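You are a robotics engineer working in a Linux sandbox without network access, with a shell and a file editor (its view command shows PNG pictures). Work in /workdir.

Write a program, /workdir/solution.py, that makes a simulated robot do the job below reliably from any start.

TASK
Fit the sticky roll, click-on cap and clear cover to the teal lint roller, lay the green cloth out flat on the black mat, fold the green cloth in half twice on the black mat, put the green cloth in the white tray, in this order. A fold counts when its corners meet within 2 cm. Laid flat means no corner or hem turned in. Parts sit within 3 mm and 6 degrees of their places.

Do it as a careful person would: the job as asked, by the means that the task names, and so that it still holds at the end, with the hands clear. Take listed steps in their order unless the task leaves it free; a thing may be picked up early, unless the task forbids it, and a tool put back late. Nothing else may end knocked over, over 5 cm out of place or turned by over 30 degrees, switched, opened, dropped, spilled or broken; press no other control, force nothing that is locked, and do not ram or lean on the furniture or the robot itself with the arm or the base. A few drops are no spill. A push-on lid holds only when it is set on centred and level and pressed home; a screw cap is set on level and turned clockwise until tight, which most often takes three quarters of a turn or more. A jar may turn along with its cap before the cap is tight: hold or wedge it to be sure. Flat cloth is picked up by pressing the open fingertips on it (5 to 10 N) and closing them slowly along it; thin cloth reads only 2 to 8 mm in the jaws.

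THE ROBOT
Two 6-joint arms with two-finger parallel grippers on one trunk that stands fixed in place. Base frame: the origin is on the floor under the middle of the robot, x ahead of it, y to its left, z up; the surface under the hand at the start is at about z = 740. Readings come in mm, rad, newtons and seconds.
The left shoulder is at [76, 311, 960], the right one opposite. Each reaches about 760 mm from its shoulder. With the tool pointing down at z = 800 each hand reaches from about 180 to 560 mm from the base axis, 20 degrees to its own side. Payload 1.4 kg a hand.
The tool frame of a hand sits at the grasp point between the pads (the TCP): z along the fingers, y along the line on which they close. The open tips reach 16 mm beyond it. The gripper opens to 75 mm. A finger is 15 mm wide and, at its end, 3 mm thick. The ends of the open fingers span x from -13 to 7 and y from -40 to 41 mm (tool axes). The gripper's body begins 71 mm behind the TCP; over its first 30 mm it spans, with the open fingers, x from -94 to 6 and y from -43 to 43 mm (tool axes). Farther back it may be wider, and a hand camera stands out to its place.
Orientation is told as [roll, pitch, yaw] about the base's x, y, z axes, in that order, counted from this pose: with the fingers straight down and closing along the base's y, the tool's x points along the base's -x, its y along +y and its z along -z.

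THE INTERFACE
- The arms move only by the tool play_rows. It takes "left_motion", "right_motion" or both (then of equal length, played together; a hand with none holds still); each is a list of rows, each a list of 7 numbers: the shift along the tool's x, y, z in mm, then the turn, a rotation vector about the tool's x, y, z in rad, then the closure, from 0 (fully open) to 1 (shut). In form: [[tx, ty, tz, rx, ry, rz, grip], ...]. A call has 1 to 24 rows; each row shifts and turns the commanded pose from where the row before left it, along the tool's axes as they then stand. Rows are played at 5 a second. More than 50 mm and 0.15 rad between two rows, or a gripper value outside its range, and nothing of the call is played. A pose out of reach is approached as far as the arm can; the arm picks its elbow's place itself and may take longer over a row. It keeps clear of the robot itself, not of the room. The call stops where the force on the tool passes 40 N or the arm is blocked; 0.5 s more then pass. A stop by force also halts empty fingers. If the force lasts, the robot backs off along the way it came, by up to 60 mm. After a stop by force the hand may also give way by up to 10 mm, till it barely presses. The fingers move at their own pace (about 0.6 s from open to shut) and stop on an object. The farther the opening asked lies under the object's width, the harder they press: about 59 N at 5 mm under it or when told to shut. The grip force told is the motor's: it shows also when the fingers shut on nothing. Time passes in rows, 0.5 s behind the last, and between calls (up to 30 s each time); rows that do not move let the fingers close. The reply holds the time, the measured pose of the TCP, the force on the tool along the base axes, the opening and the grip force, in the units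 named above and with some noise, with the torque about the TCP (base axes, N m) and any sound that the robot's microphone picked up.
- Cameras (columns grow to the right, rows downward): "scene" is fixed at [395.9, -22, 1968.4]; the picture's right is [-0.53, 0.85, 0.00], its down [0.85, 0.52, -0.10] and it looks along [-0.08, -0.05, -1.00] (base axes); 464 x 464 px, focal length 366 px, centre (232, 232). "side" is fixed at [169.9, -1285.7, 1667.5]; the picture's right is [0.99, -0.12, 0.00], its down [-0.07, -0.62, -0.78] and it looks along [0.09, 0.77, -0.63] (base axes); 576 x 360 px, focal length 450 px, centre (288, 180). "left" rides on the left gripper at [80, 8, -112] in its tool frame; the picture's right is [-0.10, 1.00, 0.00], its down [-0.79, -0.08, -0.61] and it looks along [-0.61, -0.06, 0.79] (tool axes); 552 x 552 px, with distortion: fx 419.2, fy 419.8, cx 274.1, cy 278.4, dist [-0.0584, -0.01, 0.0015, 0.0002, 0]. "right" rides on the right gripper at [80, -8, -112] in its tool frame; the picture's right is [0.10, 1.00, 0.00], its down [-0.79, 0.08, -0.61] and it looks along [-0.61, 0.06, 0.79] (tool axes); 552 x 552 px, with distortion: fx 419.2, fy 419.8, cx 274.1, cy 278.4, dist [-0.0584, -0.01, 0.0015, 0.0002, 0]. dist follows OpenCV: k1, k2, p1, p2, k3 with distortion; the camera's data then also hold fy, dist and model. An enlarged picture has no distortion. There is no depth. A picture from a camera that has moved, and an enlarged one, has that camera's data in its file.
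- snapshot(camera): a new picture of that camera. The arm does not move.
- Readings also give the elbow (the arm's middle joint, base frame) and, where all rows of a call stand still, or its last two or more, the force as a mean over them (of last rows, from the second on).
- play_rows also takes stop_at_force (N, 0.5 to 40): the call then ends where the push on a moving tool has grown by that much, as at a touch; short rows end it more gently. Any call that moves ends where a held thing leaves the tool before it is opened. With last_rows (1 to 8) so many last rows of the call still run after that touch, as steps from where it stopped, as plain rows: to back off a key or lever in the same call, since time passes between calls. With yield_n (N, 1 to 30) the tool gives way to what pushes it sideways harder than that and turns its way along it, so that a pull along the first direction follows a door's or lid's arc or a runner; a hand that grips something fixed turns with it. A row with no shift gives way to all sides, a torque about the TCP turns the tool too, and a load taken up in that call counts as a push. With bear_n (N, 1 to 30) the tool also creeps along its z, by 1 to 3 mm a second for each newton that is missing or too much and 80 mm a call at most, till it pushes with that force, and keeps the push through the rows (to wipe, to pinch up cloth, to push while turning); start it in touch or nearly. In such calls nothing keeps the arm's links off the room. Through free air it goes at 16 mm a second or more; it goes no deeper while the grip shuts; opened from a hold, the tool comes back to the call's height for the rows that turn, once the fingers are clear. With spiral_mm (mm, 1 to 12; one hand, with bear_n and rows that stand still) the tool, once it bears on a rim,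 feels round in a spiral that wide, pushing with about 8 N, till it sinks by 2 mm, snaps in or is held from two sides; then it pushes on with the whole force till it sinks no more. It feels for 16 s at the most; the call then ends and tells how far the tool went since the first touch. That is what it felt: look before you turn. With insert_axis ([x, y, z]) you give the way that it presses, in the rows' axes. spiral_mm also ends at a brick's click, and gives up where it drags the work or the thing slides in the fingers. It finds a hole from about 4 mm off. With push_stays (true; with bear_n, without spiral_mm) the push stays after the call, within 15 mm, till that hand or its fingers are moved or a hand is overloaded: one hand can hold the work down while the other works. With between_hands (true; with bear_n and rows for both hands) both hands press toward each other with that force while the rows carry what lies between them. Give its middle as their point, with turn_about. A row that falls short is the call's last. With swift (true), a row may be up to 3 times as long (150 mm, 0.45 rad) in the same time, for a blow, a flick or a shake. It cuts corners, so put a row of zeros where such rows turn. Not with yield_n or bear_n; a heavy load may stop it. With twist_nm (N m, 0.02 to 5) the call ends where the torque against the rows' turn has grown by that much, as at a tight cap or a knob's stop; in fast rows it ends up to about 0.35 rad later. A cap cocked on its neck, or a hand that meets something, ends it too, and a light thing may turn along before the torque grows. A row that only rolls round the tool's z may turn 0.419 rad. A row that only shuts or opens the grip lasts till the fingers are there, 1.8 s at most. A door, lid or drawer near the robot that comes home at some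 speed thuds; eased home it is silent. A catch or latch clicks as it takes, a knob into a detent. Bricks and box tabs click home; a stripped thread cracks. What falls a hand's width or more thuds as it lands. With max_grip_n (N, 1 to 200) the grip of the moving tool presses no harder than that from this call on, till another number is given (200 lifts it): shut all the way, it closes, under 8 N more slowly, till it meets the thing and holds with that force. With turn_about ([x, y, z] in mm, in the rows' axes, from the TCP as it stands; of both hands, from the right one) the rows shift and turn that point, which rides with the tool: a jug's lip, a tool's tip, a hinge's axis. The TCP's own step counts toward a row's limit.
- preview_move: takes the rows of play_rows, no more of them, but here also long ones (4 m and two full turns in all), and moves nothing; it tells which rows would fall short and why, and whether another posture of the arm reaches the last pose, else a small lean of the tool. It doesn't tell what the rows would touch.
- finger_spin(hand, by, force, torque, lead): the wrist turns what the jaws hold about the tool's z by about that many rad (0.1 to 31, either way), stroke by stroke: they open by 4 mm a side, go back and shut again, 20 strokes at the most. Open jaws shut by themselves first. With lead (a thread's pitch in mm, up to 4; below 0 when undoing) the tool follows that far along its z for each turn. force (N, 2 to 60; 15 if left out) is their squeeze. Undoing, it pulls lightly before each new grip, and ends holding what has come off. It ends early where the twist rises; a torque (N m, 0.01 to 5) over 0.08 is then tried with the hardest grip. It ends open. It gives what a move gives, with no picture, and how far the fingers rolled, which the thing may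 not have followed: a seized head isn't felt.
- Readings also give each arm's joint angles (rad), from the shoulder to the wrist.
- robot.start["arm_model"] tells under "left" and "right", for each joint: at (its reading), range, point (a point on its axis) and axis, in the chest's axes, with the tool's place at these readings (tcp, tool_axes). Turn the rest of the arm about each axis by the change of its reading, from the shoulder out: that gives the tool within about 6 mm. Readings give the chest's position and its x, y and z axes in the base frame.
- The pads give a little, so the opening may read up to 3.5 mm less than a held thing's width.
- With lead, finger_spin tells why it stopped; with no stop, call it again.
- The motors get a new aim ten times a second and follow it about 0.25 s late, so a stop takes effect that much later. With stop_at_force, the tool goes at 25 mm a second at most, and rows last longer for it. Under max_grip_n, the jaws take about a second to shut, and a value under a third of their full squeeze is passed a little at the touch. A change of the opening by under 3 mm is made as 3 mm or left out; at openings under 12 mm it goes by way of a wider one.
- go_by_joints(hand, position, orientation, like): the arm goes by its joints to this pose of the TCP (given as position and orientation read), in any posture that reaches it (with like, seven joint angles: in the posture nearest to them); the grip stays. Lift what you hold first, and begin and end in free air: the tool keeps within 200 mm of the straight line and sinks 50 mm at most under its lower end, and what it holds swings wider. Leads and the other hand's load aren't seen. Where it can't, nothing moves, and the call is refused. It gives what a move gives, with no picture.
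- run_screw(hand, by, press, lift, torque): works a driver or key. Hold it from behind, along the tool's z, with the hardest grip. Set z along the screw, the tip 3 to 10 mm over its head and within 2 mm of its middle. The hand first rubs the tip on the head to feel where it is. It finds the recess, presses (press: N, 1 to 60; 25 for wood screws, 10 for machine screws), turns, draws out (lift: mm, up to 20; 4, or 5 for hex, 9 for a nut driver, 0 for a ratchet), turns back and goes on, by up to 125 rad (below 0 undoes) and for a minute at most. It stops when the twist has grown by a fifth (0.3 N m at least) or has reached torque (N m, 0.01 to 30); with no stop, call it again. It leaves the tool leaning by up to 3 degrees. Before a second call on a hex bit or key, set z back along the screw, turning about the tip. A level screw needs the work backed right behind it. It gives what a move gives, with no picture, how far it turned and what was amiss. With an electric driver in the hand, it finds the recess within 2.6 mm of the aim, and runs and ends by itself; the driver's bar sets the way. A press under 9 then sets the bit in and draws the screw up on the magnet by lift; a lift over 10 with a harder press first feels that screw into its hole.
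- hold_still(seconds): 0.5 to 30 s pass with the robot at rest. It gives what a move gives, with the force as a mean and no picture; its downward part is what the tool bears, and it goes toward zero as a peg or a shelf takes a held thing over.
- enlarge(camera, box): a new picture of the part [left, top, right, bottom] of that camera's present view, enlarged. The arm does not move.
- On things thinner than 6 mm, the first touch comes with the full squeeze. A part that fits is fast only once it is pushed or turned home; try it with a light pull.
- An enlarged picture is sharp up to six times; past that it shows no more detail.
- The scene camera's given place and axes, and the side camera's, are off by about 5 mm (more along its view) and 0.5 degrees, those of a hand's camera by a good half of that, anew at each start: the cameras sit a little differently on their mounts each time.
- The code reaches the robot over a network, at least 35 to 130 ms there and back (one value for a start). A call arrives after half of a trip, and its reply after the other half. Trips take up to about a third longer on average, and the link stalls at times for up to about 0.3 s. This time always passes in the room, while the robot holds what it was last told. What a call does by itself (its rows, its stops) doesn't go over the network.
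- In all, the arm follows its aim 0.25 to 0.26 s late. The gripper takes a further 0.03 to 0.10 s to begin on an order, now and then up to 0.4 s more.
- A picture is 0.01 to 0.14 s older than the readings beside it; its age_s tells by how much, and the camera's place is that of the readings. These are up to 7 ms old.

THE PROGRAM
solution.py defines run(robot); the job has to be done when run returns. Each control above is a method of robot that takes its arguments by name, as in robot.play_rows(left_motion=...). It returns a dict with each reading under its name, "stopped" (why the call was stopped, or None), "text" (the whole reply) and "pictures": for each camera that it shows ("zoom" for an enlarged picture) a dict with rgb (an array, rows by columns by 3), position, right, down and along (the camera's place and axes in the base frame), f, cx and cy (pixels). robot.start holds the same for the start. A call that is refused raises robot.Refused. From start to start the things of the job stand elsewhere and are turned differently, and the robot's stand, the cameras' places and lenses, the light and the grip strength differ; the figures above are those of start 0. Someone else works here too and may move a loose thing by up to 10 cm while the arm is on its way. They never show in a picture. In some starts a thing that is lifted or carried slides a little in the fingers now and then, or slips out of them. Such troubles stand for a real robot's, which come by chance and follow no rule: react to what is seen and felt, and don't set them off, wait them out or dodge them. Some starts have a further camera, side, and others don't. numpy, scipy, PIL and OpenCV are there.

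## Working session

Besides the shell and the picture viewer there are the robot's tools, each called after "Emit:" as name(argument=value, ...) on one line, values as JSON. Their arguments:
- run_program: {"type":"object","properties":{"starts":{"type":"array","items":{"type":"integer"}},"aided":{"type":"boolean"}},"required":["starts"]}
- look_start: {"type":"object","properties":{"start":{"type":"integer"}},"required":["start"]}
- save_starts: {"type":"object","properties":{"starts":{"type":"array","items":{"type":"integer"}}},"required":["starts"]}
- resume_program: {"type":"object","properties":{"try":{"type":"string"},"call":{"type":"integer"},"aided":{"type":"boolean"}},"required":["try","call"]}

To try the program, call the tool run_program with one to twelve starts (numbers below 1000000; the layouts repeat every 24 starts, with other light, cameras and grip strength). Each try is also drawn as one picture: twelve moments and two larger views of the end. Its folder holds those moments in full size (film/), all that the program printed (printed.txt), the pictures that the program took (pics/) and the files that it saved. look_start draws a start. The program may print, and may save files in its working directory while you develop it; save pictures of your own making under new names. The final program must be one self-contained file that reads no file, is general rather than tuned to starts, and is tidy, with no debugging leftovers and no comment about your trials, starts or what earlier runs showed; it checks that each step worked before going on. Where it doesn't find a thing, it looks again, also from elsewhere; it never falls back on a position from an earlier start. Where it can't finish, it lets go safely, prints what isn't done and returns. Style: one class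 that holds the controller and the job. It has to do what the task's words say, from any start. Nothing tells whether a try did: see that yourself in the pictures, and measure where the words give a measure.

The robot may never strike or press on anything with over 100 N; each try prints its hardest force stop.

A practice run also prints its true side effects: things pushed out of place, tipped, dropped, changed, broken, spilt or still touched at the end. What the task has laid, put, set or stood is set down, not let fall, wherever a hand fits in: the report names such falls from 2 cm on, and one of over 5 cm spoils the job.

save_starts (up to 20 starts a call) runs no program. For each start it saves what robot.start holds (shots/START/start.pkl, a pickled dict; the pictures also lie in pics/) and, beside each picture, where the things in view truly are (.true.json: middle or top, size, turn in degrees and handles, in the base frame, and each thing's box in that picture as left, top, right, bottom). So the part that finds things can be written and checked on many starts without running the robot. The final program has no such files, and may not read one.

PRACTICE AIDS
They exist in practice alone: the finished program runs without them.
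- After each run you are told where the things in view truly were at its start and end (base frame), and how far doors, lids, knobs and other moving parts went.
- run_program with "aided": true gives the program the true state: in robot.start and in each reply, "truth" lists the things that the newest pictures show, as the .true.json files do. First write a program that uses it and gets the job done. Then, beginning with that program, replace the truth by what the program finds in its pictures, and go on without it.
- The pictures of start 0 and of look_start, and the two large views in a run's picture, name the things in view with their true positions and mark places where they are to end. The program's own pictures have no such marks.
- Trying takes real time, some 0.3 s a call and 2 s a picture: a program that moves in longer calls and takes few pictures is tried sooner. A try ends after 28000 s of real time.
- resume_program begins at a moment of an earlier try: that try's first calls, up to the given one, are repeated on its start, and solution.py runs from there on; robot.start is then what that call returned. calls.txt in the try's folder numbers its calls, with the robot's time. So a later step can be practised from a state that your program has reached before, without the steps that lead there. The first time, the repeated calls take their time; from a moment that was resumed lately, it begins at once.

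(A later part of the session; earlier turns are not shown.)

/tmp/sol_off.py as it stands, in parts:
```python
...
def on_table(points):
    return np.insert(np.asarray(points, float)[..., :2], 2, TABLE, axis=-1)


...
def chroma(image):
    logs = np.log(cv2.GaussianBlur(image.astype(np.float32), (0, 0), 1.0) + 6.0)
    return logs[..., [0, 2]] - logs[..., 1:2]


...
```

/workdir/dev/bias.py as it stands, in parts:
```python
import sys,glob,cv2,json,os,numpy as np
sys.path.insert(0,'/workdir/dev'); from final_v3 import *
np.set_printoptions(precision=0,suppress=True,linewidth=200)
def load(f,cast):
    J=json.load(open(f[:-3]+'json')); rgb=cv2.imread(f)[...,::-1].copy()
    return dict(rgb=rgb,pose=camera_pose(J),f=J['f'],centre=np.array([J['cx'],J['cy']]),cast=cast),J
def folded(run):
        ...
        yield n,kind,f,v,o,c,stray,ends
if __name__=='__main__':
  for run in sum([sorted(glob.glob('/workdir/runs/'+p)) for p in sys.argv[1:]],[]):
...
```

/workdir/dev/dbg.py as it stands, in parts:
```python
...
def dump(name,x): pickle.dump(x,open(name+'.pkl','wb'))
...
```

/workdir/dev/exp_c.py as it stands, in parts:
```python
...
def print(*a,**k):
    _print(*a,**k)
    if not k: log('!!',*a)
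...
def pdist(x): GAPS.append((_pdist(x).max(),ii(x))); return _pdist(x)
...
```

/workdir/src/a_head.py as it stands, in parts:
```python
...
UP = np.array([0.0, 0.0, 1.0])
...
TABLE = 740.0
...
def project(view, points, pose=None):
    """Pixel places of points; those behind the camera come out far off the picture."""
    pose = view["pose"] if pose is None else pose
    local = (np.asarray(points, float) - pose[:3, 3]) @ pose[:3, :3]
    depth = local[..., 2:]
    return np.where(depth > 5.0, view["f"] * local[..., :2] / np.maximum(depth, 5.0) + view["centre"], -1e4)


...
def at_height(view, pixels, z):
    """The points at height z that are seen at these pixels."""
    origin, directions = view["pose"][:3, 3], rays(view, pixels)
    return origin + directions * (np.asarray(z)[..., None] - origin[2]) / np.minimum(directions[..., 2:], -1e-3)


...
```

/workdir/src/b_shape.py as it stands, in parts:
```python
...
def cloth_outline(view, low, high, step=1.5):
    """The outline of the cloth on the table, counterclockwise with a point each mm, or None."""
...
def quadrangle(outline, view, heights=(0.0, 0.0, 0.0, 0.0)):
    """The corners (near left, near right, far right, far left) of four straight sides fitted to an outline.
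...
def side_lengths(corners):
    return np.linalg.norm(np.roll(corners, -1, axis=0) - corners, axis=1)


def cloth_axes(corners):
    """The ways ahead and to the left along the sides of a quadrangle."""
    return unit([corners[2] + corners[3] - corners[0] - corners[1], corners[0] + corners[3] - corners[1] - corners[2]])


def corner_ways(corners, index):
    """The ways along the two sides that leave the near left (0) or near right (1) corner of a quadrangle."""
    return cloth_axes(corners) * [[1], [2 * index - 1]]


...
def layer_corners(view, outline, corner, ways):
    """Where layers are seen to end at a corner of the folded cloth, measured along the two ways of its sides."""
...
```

View /workdir/dev/t.png

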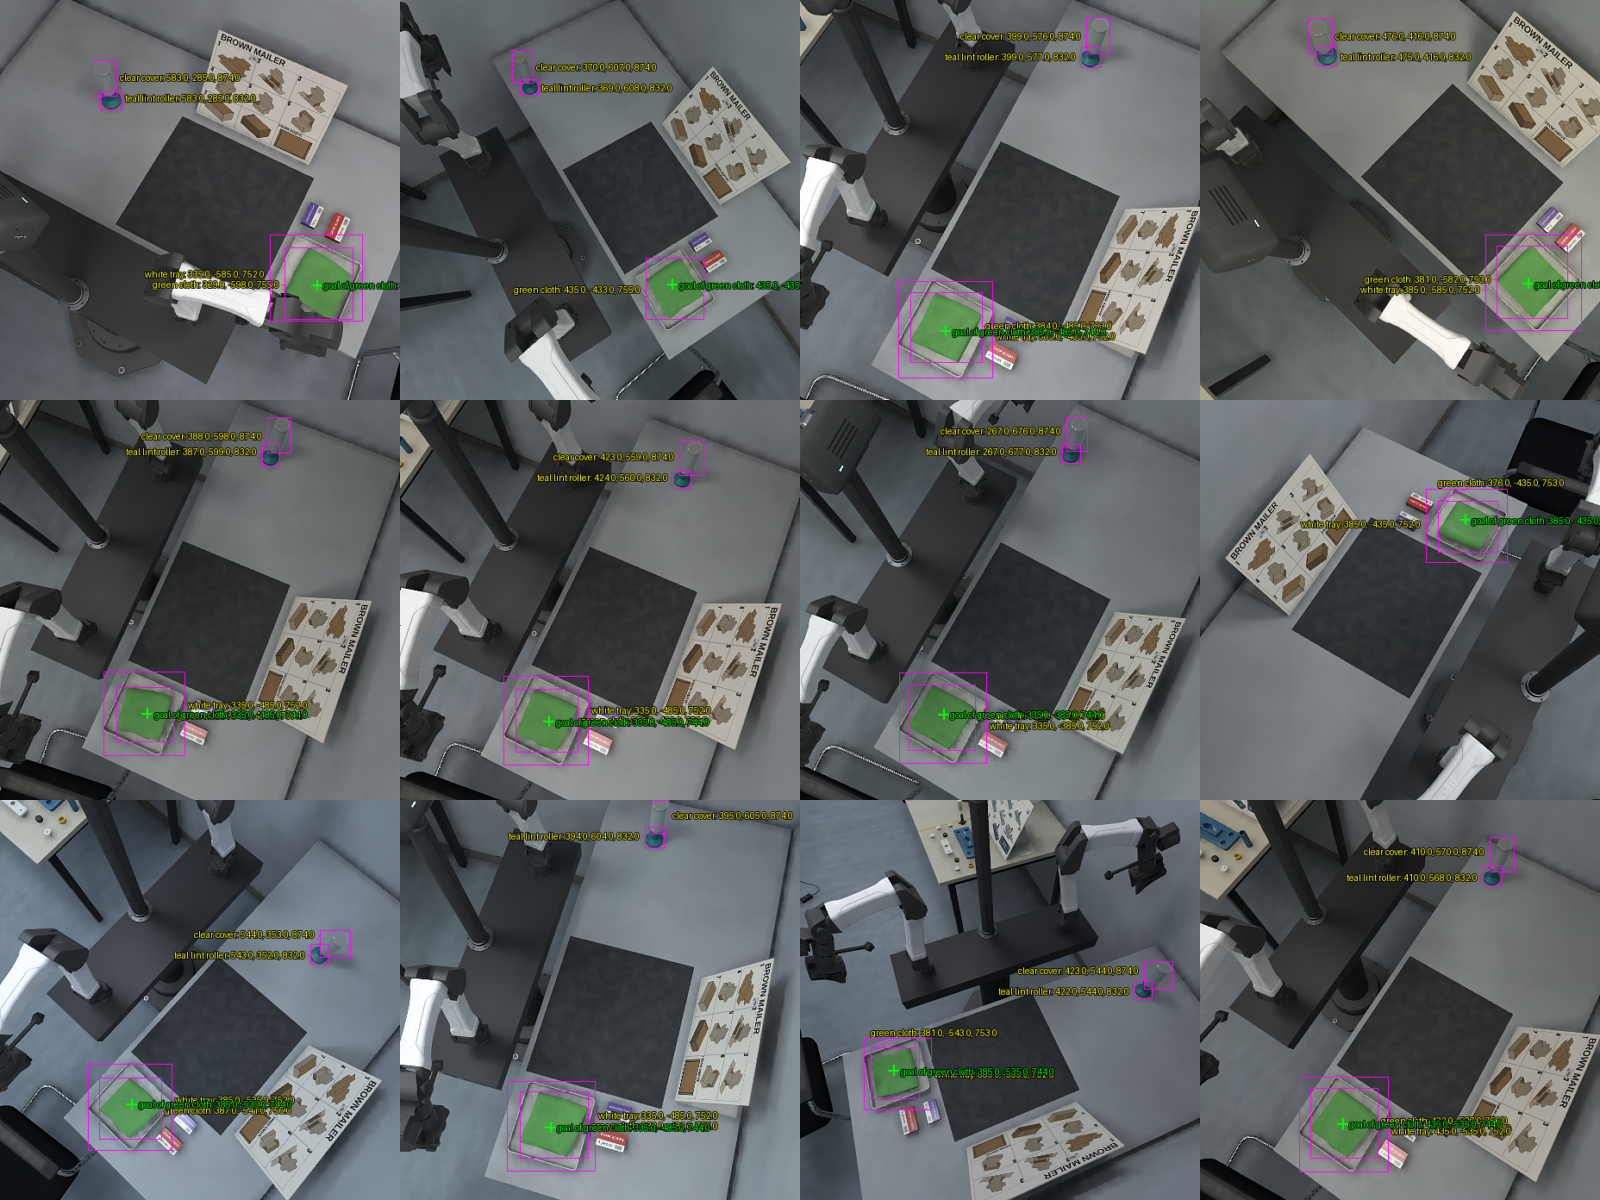

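Emit:
run_program(starts=[336,337,338,339,340,341,342,343,353,354,355,358])

```text
start 336: the program ran to its end; ended at 554 s after 328 calls; force stops 0; side effects: none; picture: runs/108_start336/film.png
truly, at the start (base frame, mm): teal lint roller middle [488.0, 79.0, 832.0], turned -100.0 degrees; sticky roll middle [644.0, 99.0, 790.0], turned -118.0 degrees; clear cover middle [478.0, 184.0, 800.0], turned -87.0 degrees; click-on cap middle [652.0, 204.0, 746.0], turned 73.0 degrees; green cloth middle [329.0, 167.0, 762.0], its own corners [[237.0, 199.0, 747.0], [329.0, 122.0, 741.0], [275.0, 91.0, 776.0], [427.0, 289.0, 746.0]], 23% lying open; black mat top [475.0, -205.0, 740.0], turned -90.0 degrees; cloth tray top [385.0, -585.0, 744.0], turned -90.0 degrees
truly, at the end (base frame, mm): teal lint roller middle [477.0, 457.0, 832.0], turned -51.0 degrees; sticky roll middle [478.0, 457.0, 864.0], turned -89.0 degrees; clear cover middle [479.0, 457.0, 874.0], turned -50.0 degrees; click-on cap middle [477.0, 457.0, 921.0], turned 125.0 degrees; green cloth middle [387.0, -588.0, 755.0], its own corners [[319.0, -670.0, 759.0], [309.0, -662.0, 762.0], [317.0, -668.0, 749.0], [317.0, -670.0, 753.0]], 27% lying open; black mat top [475.0, -205.0, 740.0], turned -90.0 degrees; cloth tray top [385.0, -585.0, 744.0], turned -90.0 degrees; white tray middle [385.0, -585.0, 752.0], turned -90.0 degrees
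Trying again: the cloth could not be carried: stopped in row 4 (left hand): the held thing left the tool; the commanded pose is now the measured one
The job is done.

start 337: the program ran to its end; ended at 1514 s after 811 calls; force stops 0; side effects: none; picture: runs/108_start337/film.png
truly, at the start (base frame, mm): teal lint roller middle [517.0, 256.0, 832.0], turned -90.0 degrees; sticky roll middle [554.0, 386.0, 790.0], turned -176.0 degrees; clear cover middle [763.0, 245.0, 800.0], turned -118.0 degrees; click-on cap middle [592.0, 293.0, 746.0], turned 97.0 degrees; green cloth middle [345.0, 325.0, 762.0], its own corners [[265.0, 375.0, 749.0], [332.0, 283.0, 741.0], [306.0, 234.0, 775.0], [436.0, 426.0, 742.0]], 23% lying open; black mat top [475.0, -55.0, 740.0], turned -90.0 degrees; cloth tray top [385.0, -435.0, 744.0], turned -90.0 degrees
truly, at the end (base frame, mm): teal lint roller middle [401.0, 569.0, 832.0], turned -42.0 degrees; sticky roll middle [401.0, 569.0, 864.0], turned -144.0 degrees; clear cover middle [402.0, 569.0, 874.0], turned -87.0 degrees; click-on cap middle [401.0, 569.0, 921.0], turned 139.0 degrees; green cloth middle [384.0, -433.0, 755.0], its own corners [[313.0, -510.0, 759.0], [320.0, -519.0, 752.0], [319.0, -518.0, 749.0], [319.0, -514.0, 746.0]], 26% lying open; black mat top [475.0, -55.0, 740.0], turned -90.0 degrees; cloth tray top [385.0, -435.0, 744.0], turned -90.0 degrees; white tray middle [385.0, -435.0, 752.0], turned -90.0 degrees
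Trying again: the fingers missed the cloth
Trying again: the corners of the cloth lie 15 mm apart
Trying again: the corners of the cloth lie 20 mm apart
Trying again: the cloth is not neatly folded
Trying again: the fingers missed the cloth
Trying again: the fingers missed the cloth
Trying again: the fingers missed the cloth
Trying again: the arms were stopped on their way
The job is done.

start 338: the program ran to its end; ended at 732 s after 408 calls; force stops 0; side effects: none; picture: runs/108_start338/film.png
truly, at the start (base frame, mm): teal lint roller middle [486.0, 203.0, 832.0], turned 127.0 degrees; sticky roll middle [593.0, 225.0, 790.0], turned -106.0 degrees; clear cover middle [513.0, 314.0, 800.0], turned -78.0 degrees; click-on cap middle [681.0, 181.0, 746.0], turned -32.0 degrees; green cloth middle [346.0, 246.0, 764.0], its own corners [[261.0, 278.0, 743.0], [341.0, 206.0, 741.0], [277.0, 197.0, 757.0], [433.0, 372.0, 745.0]], 22% lying open; black mat top [475.0, -105.0, 740.0], turned -90.0 degrees; cloth tray top [385.0, -485.0, 744.0], turned -90.0 degrees
truly, at the end (base frame, mm): teal lint roller middle [420.0, 539.0, 832.0], turned 174.0 degrees; sticky roll middle [420.0, 540.0, 864.0], turned -63.0 degrees; clear cover middle [421.0, 541.0, 874.0], turned -43.0 degrees; click-on cap middle [420.0, 539.0, 921.0], turned 15.0 degrees; green cloth middle [370.0, -486.0, 753.0], its own corners [[298.0, -564.0, 750.0], [297.0, -565.0, 753.0], [293.0, -561.0, 759.0], [290.0, -559.0, 746.0]], 26% lying open; black mat top [475.0, -105.0, 740.0], turned -90.0 degrees; cloth tray top [385.0, -485.0, 744.0], turned -90.0 degrees; white tray middle [385.0, -485.0, 752.0], turned -90.0 degrees
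The job is done.

start 339: the program ran to its end; ended at 657 s after 390 calls; force stops 0; side effects: none; picture: runs/108_start339/film.png
truly, at the start (base frame, mm): teal lint roller middle [495.0, 330.0, 832.0], turned -89.0 degrees; sticky roll middle [578.0, 299.0, 790.0], turned -163.0 degrees; clear cover middle [637.0, 213.0, 800.0], turned -152.0 degrees; click-on cap middle [460.0, 214.0, 746.0], turned 173.0 degrees; green cloth middle [336.0, 345.0, 762.0], its own corners [[248.0, 387.0, 745.0], [332.0, 299.0, 742.0], [273.0, 286.0, 769.0], [427.0, 469.0, 744.0]], 23% lying open; black mat top [475.0, -55.0, 740.0], turned -90.0 degrees; cloth tray top [385.0, -435.0, 744.0], turned -90.0 degrees
truly, at the end (base frame, mm): teal lint roller middle [301.0, 668.0, 832.0], turned -36.0 degrees; sticky roll middle [301.0, 668.0, 864.0], turned -106.0 degrees; clear cover middle [301.0, 668.0, 874.0], turned -83.0 degrees; click-on cap middle [301.0, 668.0, 921.0], turned -115.0 degrees; green cloth middle [383.0, -437.0, 755.0], its own corners [[303.0, -507.0, 757.0], [308.0, -516.0, 749.0], [314.0, -515.0, 747.0], [312.0, -510.0, 746.0]], 26% lying open; black mat top [475.0, -55.0, 740.0], turned -90.0 degrees; cloth tray top [385.0, -435.0, 744.0], turned -90.0 degrees; white tray middle [385.0, -435.0, 752.0], turned -90.0 degrees
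Trying again: the cloth could not be carried: stopped in row 11 (left hand): the held thing left the tool; the commanded pose is now the measured one
The job is done.

start 340: the program ran to its end; ended at 555 s after 336 calls; force stops 0; side effects: none; picture: runs/108_start340/film.png
truly, at the start (base frame, mm): teal lint roller middle [469.0, 142.0, 832.0], turned -165.0 degrees; sticky roll middle [498.0, 253.0, 790.0], turned 178.0 degrees; clear cover middle [700.0, 204.0, 800.0], turned 6.0 degrees; click-on cap middle [621.0, 195.0, 746.0], turned -82.0 degrees; green cloth middle [335.0, 234.0, 764.0], its own corners [[251.0, 278.0, 752.0], [326.0, 193.0, 741.0], [267.0, 188.0, 768.0], [415.0, 364.0, 744.0]], 22% lying open; black mat top [475.0, -155.0, 740.0], turned -90.0 degrees; cloth tray top [385.0, -535.0, 744.0], turned -90.0 degrees
truly, at the end (base frame, mm): teal lint roller middle [439.0, 530.0, 832.0], turned -115.0 degrees; sticky roll middle [440.0, 530.0, 864.0], turned -137.0 degrees; clear cover middle [440.0, 529.0, 874.0], turned 50.0 degrees; click-on cap middle [439.0, 530.0, 921.0], turned -43.0 degrees; green cloth middle [386.0, -533.0, 753.0], its own corners [[317.0, -610.0, 759.0], [311.0, -609.0, 746.0], [318.0, -618.0, 755.0], [321.0, -616.0, 758.0]], 26% lying open; black mat top [475.0, -155.0, 740.0], turned -90.0 degrees; cloth tray top [385.0, -535.0, 744.0], turned -90.0 degrees; white tray middle [385.0, -535.0, 752.0], turned -90.0 degrees
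The job is done.

start 341: the program ran to its end; ended at 662 s after 377 calls; force stops 0; side effects: none; picture: runs/108_start341/film.png
truly, at the start (base frame, mm): teal lint roller middle [486.0, 171.0, 832.0], turned 166.0 degrees; sticky roll middle [618.0, 232.0, 790.0], turned -179.0 degrees; clear cover middle [587.0, 115.0, 800.0], turned 163.0 degrees; click-on cap middle [444.0, 322.0, 746.0], turned -166.0 degrees; green cloth middle [308.0, 102.0, 764.0], its own corners [[216.0, 128.0, 755.0], [301.0, 65.0, 742.0], [248.0, 45.0, 769.0], [390.0, 229.0, 743.0]], 23% lying open; black mat top [425.0, -205.0, 740.0], turned -90.0 degrees; cloth tray top [335.0, -585.0, 744.0], turned -90.0 degrees
truly, at the end (base frame, mm): teal lint roller middle [430.0, 517.0, 832.0], turned -145.0 degrees; sticky roll middle [430.0, 517.0, 864.0], turned -137.0 degrees; clear cover middle [431.0, 518.0, 874.0], turned -144.0 degrees; click-on cap middle [430.0, 517.0, 921.0], turned -137.0 degrees; green cloth middle [331.0, -580.0, 756.0], its own corners [[273.0, -664.0, 747.0], [262.0, -659.0, 757.0], [258.0, -661.0, 761.0], [251.0, -647.0, 762.0]], 26% lying open; black mat top [425.0, -205.0, 740.0], turned -90.0 degrees; cloth tray top [335.0, -585.0, 744.0], turned -90.0 degrees; white tray middle [335.0, -585.0, 752.0], turned -90.0 degrees
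The job is done.

start 342: the program ran to its end; ended at 1586 s after 830 calls; force stops 0; side effects: none; picture: runs/108_start342/film.png
truly, at the start (base frame, mm): teal lint roller middle [489.0, 229.0, 832.0], turned 110.0 degrees; sticky roll middle [536.0, 339.0, 790.0], turned -42.0 degrees; clear cover middle [597.0, 251.0, 800.0], turned -68.0 degrees; click-on cap middle [481.0, 440.0, 746.0], turned 120.0 degrees; green cloth middle [332.0, 335.0, 763.0], its own corners [[244.0, 374.0, 742.0], [328.0, 300.0, 742.0], [258.0, 300.0, 756.0], [427.0, 454.0, 745.0]], 22% lying open; black mat top [475.0, -55.0, 740.0], turned -90.0 degrees; cloth tray top [385.0, -435.0, 744.0], turned -90.0 degrees
truly, at the end (base frame, mm): teal lint roller middle [376.0, 609.0, 832.0], turned 164.0 degrees; sticky roll middle [376.0, 609.0, 864.0], turned 1.0 degrees; clear cover middle [377.0, 610.0, 874.0], turned -10.0 degrees; click-on cap middle [376.0, 609.0, 921.0], turned 162.0 degrees; green cloth middle [389.0, -443.0, 756.0], its own corners [[307.0, -516.0, 749.0], [308.0, -510.0, 762.0], [312.0, -520.0, 757.0], [313.0, -518.0, 752.0]], 26% lying open; black mat top [475.0, -55.0, 740.0], turned -90.0 degrees; cloth tray top [385.0, -435.0, 744.0], turned -90.0 degrees; white tray middle [385.0, -435.0, 752.0], turned -90.0 degrees
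Trying again: the corners of the cloth lie 16 mm apart
Trying again: the fingers missed the cloth
Trying again: the cloth could not be carried: stopped in row 5 (right hand): the held thing left the tool; the commanded pose is now the measured one
Trying again: the fingers missed the cloth
Trying again: the fingers missed the cloth
Trying again: the cloth could not be carried: stopped in row 5 (right hand): the held thing left the tool; the commanded pose is now the measured one
Trying again: the corners of the cloth lie 24 mm apart
Trying again: the corners of the cloth lie 16 mm apart
The job is done.

start 343: the program ran to its end; ended at 515 s after 320 calls; force stops 0; side effects: none; picture: runs/108_start343/film.png
truly, at the start (base frame, mm): teal lint roller middle [426.0, 212.0, 832.0], turned -102.0 degrees; sticky roll middle [699.0, 214.0, 790.0], turned -99.0 degrees; clear cover middle [478.0, 319.0, 800.0], turned 89.0 degrees; click-on cap middle [589.0, 167.0, 746.0], turned -170.0 degrees; green cloth middle [298.0, 323.0, 763.0], its own corners [[213.0, 367.0, 758.0], [284.0, 287.0, 742.0], [217.0, 294.0, 761.0], [384.0, 453.0, 743.0]], 22% lying open; black mat top [425.0, -105.0, 740.0], turned -90.0 degrees; cloth tray top [335.0, -485.0, 744.0], turned -90.0 degrees
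truly, at the end (base frame, mm): teal lint roller middle [309.0, 658.0, 832.0], turned -33.0 degrees; sticky roll middle [309.0, 659.0, 864.0], turned -33.0 degrees; clear cover middle [309.0, 659.0, 874.0], turned 144.0 degrees; click-on cap middle [309.0, 658.0, 921.0], turned -99.0 degrees; green cloth middle [328.0, -489.0, 756.0], its own corners [[259.0, -572.0, 750.0], [254.0, -563.0, 746.0], [257.0, -565.0, 759.0], [254.0, -568.0, 752.0]], 26% lying open; black mat top [425.0, -105.0, 740.0], turned -90.0 degrees; cloth tray top [335.0, -485.0, 744.0], turned -90.0 degrees; white tray middle [335.0, -485.0, 752.0], turned -90.0 degrees
The job is done.

start 353: the program ran to its end; ended at 877 s after 489 calls; force stops 0; side effects: none; picture: runs/108_start353/film.png
truly, at the start (base frame, mm): teal lint roller middle [419.0, 158.0, 832.0], turned -179.0 degrees; sticky roll middle [698.0, 248.0, 790.0], turned -25.0 degrees; clear cover middle [536.0, 262.0, 800.0], turned 96.0 degrees; click-on cap middle [578.0, 165.0, 746.0], turned 123.0 degrees; green cloth middle [290.0, 306.0, 763.0], its own corners [[262.0, 403.0, 746.0], [280.0, 263.0, 741.0], [221.0, 247.0, 775.0], [365.0, 440.0, 744.0]], 24% lying open; black mat top [425.0, -105.0, 740.0], turned -90.0 degrees; cloth tray top [335.0, -485.0, 744.0], turned -90.0 degrees
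truly, at the end (base frame, mm): teal lint roller middle [305.0, 650.0, 832.0], turned -95.0 degrees; sticky roll middle [305.0, 650.0, 864.0], turned 68.0 degrees; clear cover middle [306.0, 651.0, 874.0], turned 158.0 degrees; click-on cap middle [305.0, 650.0, 921.0], turned 163.0 degrees; green cloth middle [330.0, -490.0, 754.0], its own corners [[249.0, -562.0, 749.0], [256.0, -572.0, 748.0], [259.0, -573.0, 752.0], [253.0, -561.0, 757.0]], 26% lying open; black mat top [425.0, -105.0, 740.0], turned -90.0 degrees; cloth tray top [335.0, -485.0, 744.0], turned -90.0 degrees; white tray middle [335.0, -485.0, 752.0], turned -90.0 degrees
Trying again: the corners of the cloth lie 16 mm apart
The job is done.

start 354: the program ran to its end; ended at 1602 s after 864 calls; force stops 0; side effects: none; picture: runs/108_start354/film.png
truly, at the start (base frame, mm): teal lint roller middle [698.0, 244.0, 832.0], turned 96.0 degrees; sticky roll middle [497.0, 349.0, 790.0], turned -157.0 degrees; clear cover middle [614.0, 419.0, 800.0], turned 32.0 degrees; click-on cap middle [455.0, 201.0, 746.0], turned 10.0 degrees; green cloth middle [347.0, 305.0, 762.0], its own corners [[258.0, 340.0, 745.0], [344.0, 267.0, 741.0], [297.0, 227.0, 768.0], [426.0, 440.0, 746.0]], 22% lying open; black mat top [475.0, -55.0, 740.0], turned -90.0 degrees; cloth tray top [385.0, -435.0, 744.0], turned -90.0 degrees
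truly, at the end (base frame, mm): teal lint roller middle [375.0, 610.0, 832.0], turned 147.0 degrees; sticky roll middle [375.0, 610.0, 864.0], turned -115.0 degrees; clear cover middle [375.0, 611.0, 874.0], turned 67.0 degrees; click-on cap middle [375.0, 610.0, 921.0], turned 58.0 degrees; green cloth middle [392.0, -445.0, 756.0], its own corners [[314.0, -519.0, 753.0], [315.0, -514.0, 757.0], [309.0, -516.0, 747.0], [313.0, -517.0, 750.0]], 25% lying open; black mat top [475.0, -55.0, 740.0], turned -90.0 degrees; cloth tray top [385.0, -436.0, 744.0], turned -90.0 degrees; white tray middle [385.0, -436.0, 752.0], turned -90.0 degrees
Trying again: the corners of the cloth lie 21 mm apart
Trying again: the fingers missed the cloth
Trying again: the corners of the cloth lie 16 mm apart
Trying again: the fingers missed the cloth
Trying again: the fingers missed the cloth
Trying again: the fingers missed the cloth
Trying again: the fingers missed the cloth
Trying again: the fingers missed the cloth
Trying again: the fingers missed the cloth
Trying again: the fingers missed the cloth
Trying again: the fingers missed the cloth
Trying again: the fingers missed the cloth
Trying again: the fingers missed the cloth
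Trying again: the fingers missed the cloth
Trying again: the fingers missed the cloth
Trying again: the fingers missed the cloth
Trying again: the fingers missed the cloth
The job is done.

start 355: the program ran to its end; ended at 3316 s after 1716 calls; force stops 4, the hardest at 40 N; side effects: none; picture: runs/108_start355/film.png
truly, at the start (base frame, mm): teal lint roller middle [426.0, 319.0, 832.0], turned 33.0 degrees; sticky roll middle [544.0, 327.0, 790.0], turned -109.0 degrees; clear cover middle [674.0, 312.0, 800.0], turned 144.0 degrees; click-on cap middle [441.0, 419.0, 746.0], turned -106.0 degrees; green cloth middle [300.0, 420.0, 765.0], its own corners [[217.0, 467.0, 754.0], [292.0, 383.0, 742.0], [227.0, 372.0, 771.0], [404.0, 535.0, 742.0]], 21% lying open; black mat top [425.0, -5.0, 740.0], turned -90.0 degrees; cloth tray top [335.0, -385.0, 744.0], turned -90.0 degrees; white tray middle [335.0, -385.0, 752.0], turned -90.0 degrees; upholstery soap pack middle [520.0, -295.0, 749.0], turned 0.0 degrees; chair glide pack middle [520.0, -380.0, 749.0], turned 0.0 degrees
truly, at the end (base frame, mm): teal lint roller middle [281.0, 673.0, 832.0], turned 93.0 degrees; sticky roll middle [281.0, 673.0, 864.0], turned -48.0 degrees; clear cover middle [281.0, 673.0, 874.0], turned -38.0 degrees; click-on cap middle [281.0, 673.0, 921.0], turned -77.0 degrees; green cloth middle [339.0, -386.0, 752.0], its own corners [[263.0, -456.0, 757.0], [250.0, -447.0, 755.0], [255.0, -459.0, 749.0], [260.0, -458.0, 752.0]], 27% lying open; black mat top [425.0, -5.0, 740.0], turned -90.0 degrees; cloth tray top [335.0, -385.0, 744.0], turned -90.0 degrees; white tray middle [335.0, -385.0, 752.0], turned -90.0 degrees
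Looking at the roller: the cover slipped out of the fingers
Trying again: the cover is not on the roller
Trying again: the cover seems to be upside down
Trying again: the corners of the cloth lie 17 mm apart
Trying again: the corners of the cloth lie 25 mm apart
Trying again: the fingers missed the cloth
Trying again: the corners of the cloth lie 16 mm apart
Trying again: the cloth could not be carried: stopped in row 3 (left hand): the held thing left the tool; the commanded pose is now the measured one
Trying again: the cloth could not be carried: stopped in row 4 (left hand): the held thing left the tool; the commanded pose is now the measured one
Trying again: the corners of the cloth lie 20 mm apart
Trying again: the corners of the cloth lie 43 mm apart
Trying again: the cloth is not neatly folded
Trying again: the cloth could not be carried: stopped in row 5 (left hand): the held thing left the tool; the commanded pose is now the measured one
Trying again: the fingers missed the cloth
Trying again: the arms were stopped on their way
Trying again: a hand met something on its way to the cloth
Trying again: the fingers missed the cloth
Trying again: the corners of the cloth lie 21 mm apart
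Trying again: the corners of the cloth lie 15 mm apart
Trying again: the cloth could not be carried: stopped in row 5 (left hand): the held thing left the tool; the commanded pose is now the measured one
Trying again: the corners of the cloth lie 19 mm apart
The job is done.

start 358: the program ran to its end; ended at 1827 s after 895 calls; force stops 1, the hardest at 40 N; side effects: none; picture: runs/108_start358/film.png
truly, at the start (base frame, mm): teal lint roller middle [489.0, 281.0, 832.0], turned -120.0 degrees; sticky roll middle [518.0, 379.0, 790.0], turned -26.0 degrees; clear cover middle [652.0, 369.0, 800.0], turned 51.0 degrees; click-on cap middle [617.0, 283.0, 746.0], turned -66.0 degrees; green cloth middle [367.0, 436.0, 763.0], its own corners [[274.0, 467.0, 742.0], [361.0, 395.0, 741.0], [299.0, 381.0, 765.0], [456.0, 562.0, 745.0]], 22% lying open; black mat top [475.0, -5.0, 740.0], turned -90.0 degrees; cloth tray top [385.0, -385.0, 744.0], turned -90.0 degrees
truly, at the end (base frame, mm): teal lint roller middle [299.0, 678.0, 832.0], turned -58.0 degrees; sticky roll middle [299.0, 679.0, 864.0], turned 26.0 degrees; clear cover middle [300.0, 680.0, 874.0], turned 107.0 degrees; click-on cap middle [299.0, 678.0, 921.0], turned -64.0 degrees; green cloth middle [379.0, -395.0, 756.0], its own corners [[301.0, -473.0, 754.0], [305.0, -473.0, 760.0], [309.0, -471.0, 764.0], [306.0, -466.0, 748.0]], 25% lying open; black mat top [475.0, -5.0, 740.0], turned -90.0 degrees; cloth tray top [385.0, -385.0, 744.0], turned -90.0 degrees; white tray middle [385.0, -385.0, 752.0], turned -90.0 degrees
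Trying again: the cloth could not be carried: stopped in row 5 (left hand): the held thing left the tool; the commanded pose is now the measured one
Trying again: the fingers missed the cloth
Trying again: the cloth is not neatly folded
Trying again: the corners of the cloth lie 23 mm apart
Trying again: the corners of the cloth lie 18 mm apart
The job is done.
```

```bash
cd /workdir; python3 - <<'E'
import numpy as np
from scipy.spatial.distance import pdist
C={336:[[319,-670,759],[309,-662,762],[317,-668,749],[317,-670,753]],
337:[[313,-510,759],[320,-519,752],[319,-518,749],[319,-514,746]],
338:[[298,-564,750],[297,-565,753],[293,-561,759],[290,-559,746]],
339:[[303,-507,757],[308,-516,749],[314,-515,747],[312,-510,746]],
340:[[317,-610,759],[311,-609,746],[318,-618,755],[321,-616,758]],
341:[[273,-664,747],[262,-659,757],[258,-661,761],[251,-647,762]],
342:[[307,-516,749],[308,-510,762],[312,-520,757],[313,-518,752]],
343:[[259,-572,750],[254,-563,746],[257,-565,759],[254,-568,752]],
353:[[249,-562,749],[256,-572,748],[259,-573,752],[253,-561,757]],
354:[[314,-519,753],[315,-514,757],[309,-516,747],[313,-517,750]],
355:[[263,-456,757],[250,-447,755],[255,-459,749],[260,-458,752]],
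358:[[301,-473,754],[305,-473,760],[309,-471,764],[306,-466,748]]}
for k,c in C.items(): c=np.array(c,float); print(k,'3D %.1f  plan %.1f'%(pdist(c).max(),pdist(c[:,:2]).max()))
E
sed -i 's/from final_v3 import/from final_v4 import/' dev/bias.py; python3 dev/bias.py 108_start341; cat dev/sheet.py; ls runs/108_start341/pics | tail -30 | grep png
```

```text
336 3D 16.4  plan 12.8
337 3D 14.9  plan 11.4
338 3D 13.5  plan 9.4
339 3D 16.9  plan 13.6
340 3D 17.1  plan 12.2
341 3D 31.6  plan 27.8
342 3D 14.4  plan 10.8
343 3D 13.5  plan 10.3
353 3D 15.2  plan 14.9
354 3D 11.8  plan 6.3
355 3D 15.9  plan 15.8
358 3D 17.0  plan 8.6
108_start341
    365 F1  [320. 156. 320. 154.] 4 [[-2, 2], [1, -1], [-1, 4]] =6 [[-1, 5], [3, 2], [0, 1]] =5
    388 F2     [160. 163. 155. 160.] 5 [[3, 3], [5, 2], [1, 9]] =8
    424 F2     [155. 152. 159. 166.] 9 [[-2, 12], [5, -3], [-2, 11]] =16
    426 TR     [155. 151. 158. 166.] 10 [[-4, 10], [3, -4], [-3, 9]] =17
import sys,glob,cv2,json,numpy as np,os
run=sys.argv[1]; a,b=int(sys.argv[2]),int(sys.argv[3]); S=int(sys.argv[4]) if len(sys.argv)>4 else 200; W=1600//S
ims=[]
for f in sorted(glob.glob(f'/workdir/runs/{run}/pics/*zoom.png'),key=lambda f:int(os.path.basename(f).split('_')[0])):
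    n=int(os.path.basename(f).split('_')[0]); J=json.load(open(f[:-3]+'json'))
    if not a<=n<=b: continue
    pos=J.get('position',[0,0,0])
    im=cv2.imread(f)
    if pos[2]>1800 and J['f']/im.shape[1]<1.2: continue
    im=cv2.resize(im,(S,S),interpolation=cv2.INTER_AREA); cv2.putText(im,str(n),(2,14),0,.5,(0,255,255),1); ims.append(im)
while len(ims)%W: ims.append(np.zeros_like(ims[0]))
cv2.imwrite('/workdir/dev/t.png',np.vstack([np.hstack(ims[i:i+W]) for i in range(0,len(ims),W)])); print(len(ims))
347_zoom.png
348_zoom.png
360_zoom.png
361_zoom.png
364_zoom.png
365_zoom.png
374_zoom.png
387_zoom.png
388_zoom.png
389_zoom.png
390_zoom.png
423_zoom.png
424_zoom.png
425_zoom.png
426_zoom.png
```

```bash
cd /workdir; cat > dev/t2.py <<'E'
import sys; sys.argv=['x']; exec(open('dev/bias.py').read().split("if __name__")[0])
ims=[]
for run in ['108_start341','106_start357','107_start346','108_start355','108_start336','108_start353']:
    L=list(folded('/workdir/runs/'+run))
    for n,kind,f,v,o,c,stray,ends in (L[-3::2] if '341' in run else [])+L[-1:]:
        ax=cloth_axes(c); g=np.mgrid[-30:130:0.4,-30:130:0.4]; P=c[1]+g[0][...,None]*ax[0]+g[1][...,None]*ax[1]
        u=project(v,on_table(P)+10*UP).astype(np.float32); im=cv2.remap(v['rgb'],u[...,0],u[...,1],cv2.INTER_CUBIC)
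        im=np.clip((im.astype(float)-np.percentile(im,2))*255/(np.percentile(im,98)-np.percentile(im,2)),0,255).astype(np.uint8)[...,::-1].copy()
        for e in ends[1]: cv2.circle(im,(int((e[1]+30)/.4),int((e[0]+30)/.4)),3,(0,0,255),-1)
        cv2.putText(im,f'{run[-3:]} {n} {kind} {stray:.0f}',(4,390),0,.6,(0,255,255),1); ims.append(im); print(run,n,kind,side_lengths(c),stray,ends[1].tolist())
cv2.imwrite('dev/t.png',np.vstack([np.hstack(ims[:4]),np.hstack(ims[4:8])]))
E
python3 dev/t2.py | cut -c1-250
```

```text
108_start341 388 F2 [160. 163. 155. 160.] 5.312180518025685 [[3.384054777435692, 3.3218120493750076], [4.700253406489519, 1.9035893066246066], [1.3289173273576171, 9.092838872596845]]
108_start341 426 TR [155. 151. 158. 166.] 9.73473485018041 [[-4.220483666066471, 10.342462839167215], [3.2883330784316147, -4.458926444397329], [-3.229488487065502, 9.225342661854079]]
108_start341 426 TR [155. 151. 158. 166.] 9.73473485018041 [[-4.220483666066471, 10.342462839167215], [3.2883330784316147, -4.458926444397329], [-3.229488487065502, 9.225342661854079]]
106_start357 713 TR [160. 153. 159. 155.] 5.290794868668891 [[2.9932154560297826, -2.1027436134369237], [4.435259196957118, -3.3443449454420384], [0.010830875037473042, 8.714847770019427]]
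107_start346 963 TR [144. 157. 159. 159.] 6.501556837278476 [[0.3547294245823742, 2.322702675540715], [9.133745990704334, -5.025414040990225], [0.663020897348981, -4.084827786869355]]
108_start355 1794 TR [154. 155. 154. 154.] 5.374222915390628 [[0.486236927285788, 11.121129311811217], [7.007276542075312, 0.22320185642326007], [-0.11790821355012904, 8.419516276874347]]
108_start336 372 TR [156. 153. 154. 157.] 4.8683677263954594 [[-1.8914342576383993, 4.6848501360413755], [8.285817536987954, -2.2987140219541393], [-1.4074569531278338, 3.122430668384281]]
108_start353 542 TR [165. 154. 151. 159.] 6.865357340915455 [[-2.993887809357798, 11.457604623778677], [5.16367397099079, 0.05436987493153315], [-1.9262683864106769, 11.195371097395277]]
```

View /workdir/dev/t.png

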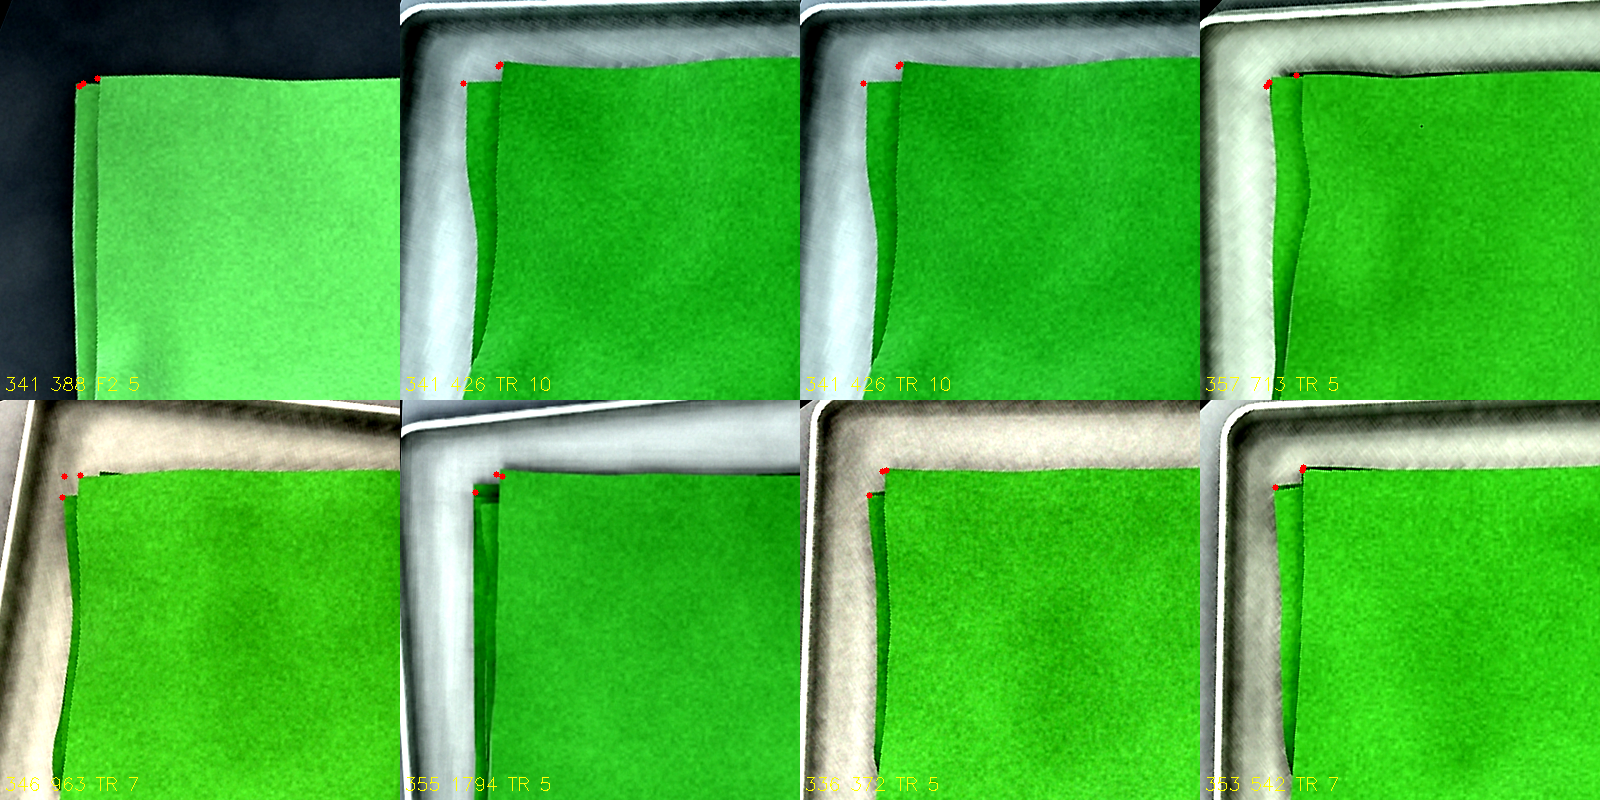

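```bash
cd /workdir; cat > dev/t3.py <<'E'
import sys,pickle; sys.argv=['x']; exec(open('dev/bias.py').read().split("if __name__")[0])
TRUE={344:(16.3,14.2),345:(13.7,11.2),356:(16,8.6),357:(18.8,16.5),346:(17,16.3),347:(13.4,10.8),348:(13.4,9.4),349:(16.3,13.6),350:(9.3,6),351:(12.2,10.6),352:(15.1,13.4),359:(14,10.8),
336:(16.4,12.8),337:(14.9,11.4),338:(13.5,9.4),339:(16.9,13.6),340:(17.1,12.2),341:(31.6,27.8),342:(14.4,10.8),343:(13.5,10.3),353:(15.2,14.9),354:(11.8,6.3),355:(15.9,15.8),358:(17,8.6)}
R=[]
for run in sorted(glob.glob('/workdir/runs/10[678]_start*')):
    cast=np.median(chroma(cv2.imread(f'{run}/pics/000_scene.png')[...,::-1]),axis=(0,1))
    f=sorted(glob.glob(f'{run}/pics/*zoom.png'),key=lambda f:int(os.path.basename(f).split('_')[0]))[-1]
    v,J=load(f,cast); mid=at_height(v,np.array(v['rgb'].shape[1::-1])/2,TABLE)[:2]; o=cloth_outline(v,mid-300,mid+300)
    R.append((run[-3:],v,o,TRUE[int(run[-3:])],None))
for f in sorted(glob.glob('/workdir/runs/*/data.pkl')):
    if int(f[14:17])<88: continue
    for v in pickle.load(open(f,'rb'))['v']:
        if v['camera']=='scene' and v['tag'].endswith('stow/see_cloth') and v['f']>900 and 'green cloth' in v['truth']:
            mid=at_height(v,np.array(v['rgb'].shape[1::-1])/2,TABLE)[:2]; o=cloth_outline(v,mid-300,mid+300)
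            if o is None: continue
            T=np.array(v['truth']['green cloth']['own_corners']); R.append((f[14:-9]+'#'+v['tag'].split()[0],{k:v[k] for k in ('rgb','pose','f','centre','cast')},o,(pdist(T).max(),pdist(T[:,:2]).max()),T))
pickle.dump(R,open('dev/trays.pkl','wb'))
rows=[]
for name,v,o,t,T in R:
    c,stray=quadrangle(o,v,(10,10,18,18)); e=layer_corners(v,o,c[1],corner_ways(c,1)); s=side_lengths(c)
    rows.append((pdist(e).max(),name,stray,s,t,e))
for g,name,stray,s,t,e in sorted(rows,key=lambda r:r[0]):
    if g<21: print(f'{name:22} seen {g:4.1f} stray {stray:4.1f} sides {s} true {t[0]:4.1f}/{t[1]:4.1f}','BAD' if t[0]>20 else '   ',e.round().astype(int).tolist())
print(len(rows))
E
time python3 dev/t3.py; python3 dev/bias.py 108_start354 | tail; python3 dev/sheet.py 108_start354 480 1000 160
```

```text
105_start319#739       seen  1.9 stray  5.3 sides [150. 152. 157. 161.] true 12.0/ 6.7     [[-3, -2], [-2, -4], [-3, -3]]
358                    seen  1.9 stray  4.7 sides [152. 155. 152. 160.] true 17.0/ 8.6     [[-8, -1], [-6, -2], [-7, -2]]
105_start332#513       seen  2.0 stray  8.1 sides [149. 159. 154. 167.] true 14.7/10.8     [[-6, -3], [-5, -4], [-5, -3]]
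338                    seen  2.3 stray  5.0 sides [153. 153. 160. 161.] true 13.5/ 9.4     [[-3, 0], [-1, -1], [-3, -2]]
350                    seen  2.9 stray  7.2 sides [154. 152. 159. 159.] true  9.3/ 6.0     [[0, -3], [2, -5], [-1, -3]]
105_start333#355       seen  3.2 stray  7.5 sides [152. 152. 164. 163.] true 20.3/14.1 BAD [[-5, -2], [-4, -3], [-2, -3]]
105_start332#835       seen  3.3 stray  4.9 sides [158. 149. 163. 157.] true 20.1/19.2 BAD [[-3, -8], [-1, -10], [-3, -7]]
105_start20#953        seen  3.4 stray  5.1 sides [157. 156. 158. 161.] true 12.8/ 8.1     [[-6, 0], [-3, -2], [-4, -3]]
105_start20#789        seen  3.9 stray  9.1 sides [160. 144. 163. 165.] true 11.0/ 8.5     [[-7, -5], [-6, -5], [-4, -2]]
343                    seen  4.8 stray  5.8 sides [149. 151. 162. 159.] true 13.5/10.3     [[-1, -3], [2, -6], [-1, -5]]
356                    seen  4.8 stray  5.7 sides [158. 158. 155. 159.] true 16.0/ 8.6     [[-2, 2], [-1, 1], [-2, 5]]
340                    seen  6.3 stray  4.5 sides [153. 156. 153. 157.] true 17.1/12.2     [[2, -4], [4, -6], [-2, -4]]
105_start332#1216      seen  6.3 stray  8.8 sides [163. 157. 163. 161.] true 20.6/19.7 BAD [[-4, -3], [-2, -5], [-3, 1]]
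105_start333#542       seen  6.7 stray  5.9 sides [156. 147. 162. 162.] true 13.0/10.8     [[-2, -3], [1, -5], [-2, 1]]
349                    seen  6.8 stray  5.7 sides [152. 149. 156. 154.] true 16.3/13.6     [[2, -8], [6, -12], [1, -9]]
348                    seen  7.0 stray  5.8 sides [154. 155. 153. 161.] true 13.4/ 9.4     [[-1, 4], [2, 0], [-1, 6]]
354                    seen  7.4 stray  6.8 sides [158. 151. 157. 158.] true 11.8/ 6.3     [[1, 1], [6, -5], [4, -3]]
345                    seen  7.5 stray  5.1 sides [156. 155. 157. 155.] true 13.7/11.2     [[4, -4], [5, -5], [2, 2]]
344                    seen 10.1 stray  9.5 sides [156. 153. 152. 154.] true 16.3/14.2     [[12, 2], [13, 0], [6, 7]]
105_start332#989       seen 10.1 stray  6.4 sides [157. 149. 164. 162.] true 16.3/15.6     [[-4, -7], [-1, -10], [-4, 0]]
347                    seen 10.5 stray  5.5 sides [153. 149. 155. 159.] true 13.4/10.8     [[-2, 4], [4, -4], [-2, 4]]
351                    seen 10.8 stray  6.4 sides [156. 150. 154. 160.] true 12.2/10.6     [[-1, 9], [6, 0], [-1, 8]]
342                    seen 11.1 stray  5.5 sides [160. 154. 157. 162.] true 14.4/10.8     [[-5, 1], [3, -7], [-3, 2]]
359                    seen 11.1 stray  5.7 sides [157. 155. 159. 161.] true 14.0/10.8     [[-2, 6], [5, -2], [-2, 4]]
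346                    seen 11.4 stray  6.5 sides [144. 157. 159. 159.] true 17.0/16.3     [[0, 2], [9, -5], [1, -4]]
339                    seen 11.7 stray  5.6 sides [163. 152. 164. 158.] true 16.9/13.6     [[-3, 4], [5, -5], [-3, 3]]
336                    seen 12.3 stray  4.9 sides [156. 153. 154. 157.] true 16.4/12.8     [[-2, 5], [8, -2], [-1, 3]]
337                    seen 12.4 stray  6.4 sides [157. 153. 156. 156.] true 14.9/11.4     [[0, 7], [8, -3], [0, 5]]
355                    seen 12.7 stray  5.4 sides [154. 155. 154. 154.] true 15.9/15.8     [[0, 11], [7, 0], [0, 8]]
352                    seen 12.8 stray  6.0 sides [154. 152. 157. 164.] true 15.1/13.4     [[-6, 5], [4, -3], [-4, 7]]
357                    seen 12.8 stray  5.3 sides [160. 153. 159. 155.] true 18.8/16.5     [[3, -2], [4, -3], [0, 9]]
105_start20#587        seen 13.8 stray  7.3 sides [149. 150. 157. 168.] true 20.1/16.2 BAD [[-5, 8], [3, -3], [-4, 6]]
353                    seen 14.0 stray  6.9 sides [165. 154. 151. 159.] true 15.2/14.9     [[-3, 11], [5, 0], [-2, 11]]
105_start20#432        seen 14.3 stray  6.1 sides [154. 163. 151. 165.] true 20.0/12.8 BAD [[-10, 4], [1, -5], [-7, -3]]
105_start319#567       seen 16.1 stray  7.1 sides [157. 150. 157. 160.] true 22.2/19.9 BAD [[-2, -3], [-1, -4], [-3, 12]]
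105_start319#334       seen 16.5 stray  6.5 sides [158. 161. 159. 159.] true 16.6/15.2     [[-4, 13], [4, -2], [-3, 9]]
341                    seen 16.6 stray  9.7 sides [155. 151. 158. 166.] true 31.6/27.8 BAD [[-4, 10], [3, -4], [-3, 9]]
105_start332#348       seen 19.1 stray  8.8 sides [151. 169. 159. 164.] true 18.2/17.8     [[-3, 3], [12, -8], [-3, 1]]
39
    376 TR     [155. 161. 157. 157.] 10 [[-2, 11], [12, -5], [-2, 10]] =21
    390 TR     [157. 169. 153. 157.] 10 [[-1, 10], [16, -6], [-1, 8]] =24
    482 F1  [309. 157. 319. 158.] 4 [[1, -2], [3, -4], [11, -2]] =10 [[-1, 0], [1, -2], [5, -2]] =6
    508 F2     [154. 160. 155. 161.] 5 [[-1, 12], [6, 0], [0, 9]] =13
    543 F2     [155. 157. 161. 159.] 9 [[0, 9], [12, -2], [0, 7]] =16
    546 TR     [154. 157. 160. 159.] 9 [[-1, 7], [12, -3], [-1, 5]] =16
    866 F1  [319. 156. 317. 154.] 5 [[-1, 6], [4, -3], [-1, 7]] =11 [[1, 5], [3, 3], [11, 2]] =10
    891 F2     [159. 156. 154. 157.] 5 [[0, 7], [9, 1], [6, 9]] =11
    926 F2     [159. 151. 158. 159.] 7 [[0, 3], [6, -3], [4, -2]] =8
    928 TR     [158. 151. 157. 158.] 7 [[1, 1], [6, -5], [4, -3]] =7
40
real	0m5.520s
user	0m3.648s
sys	0m2.108s
```

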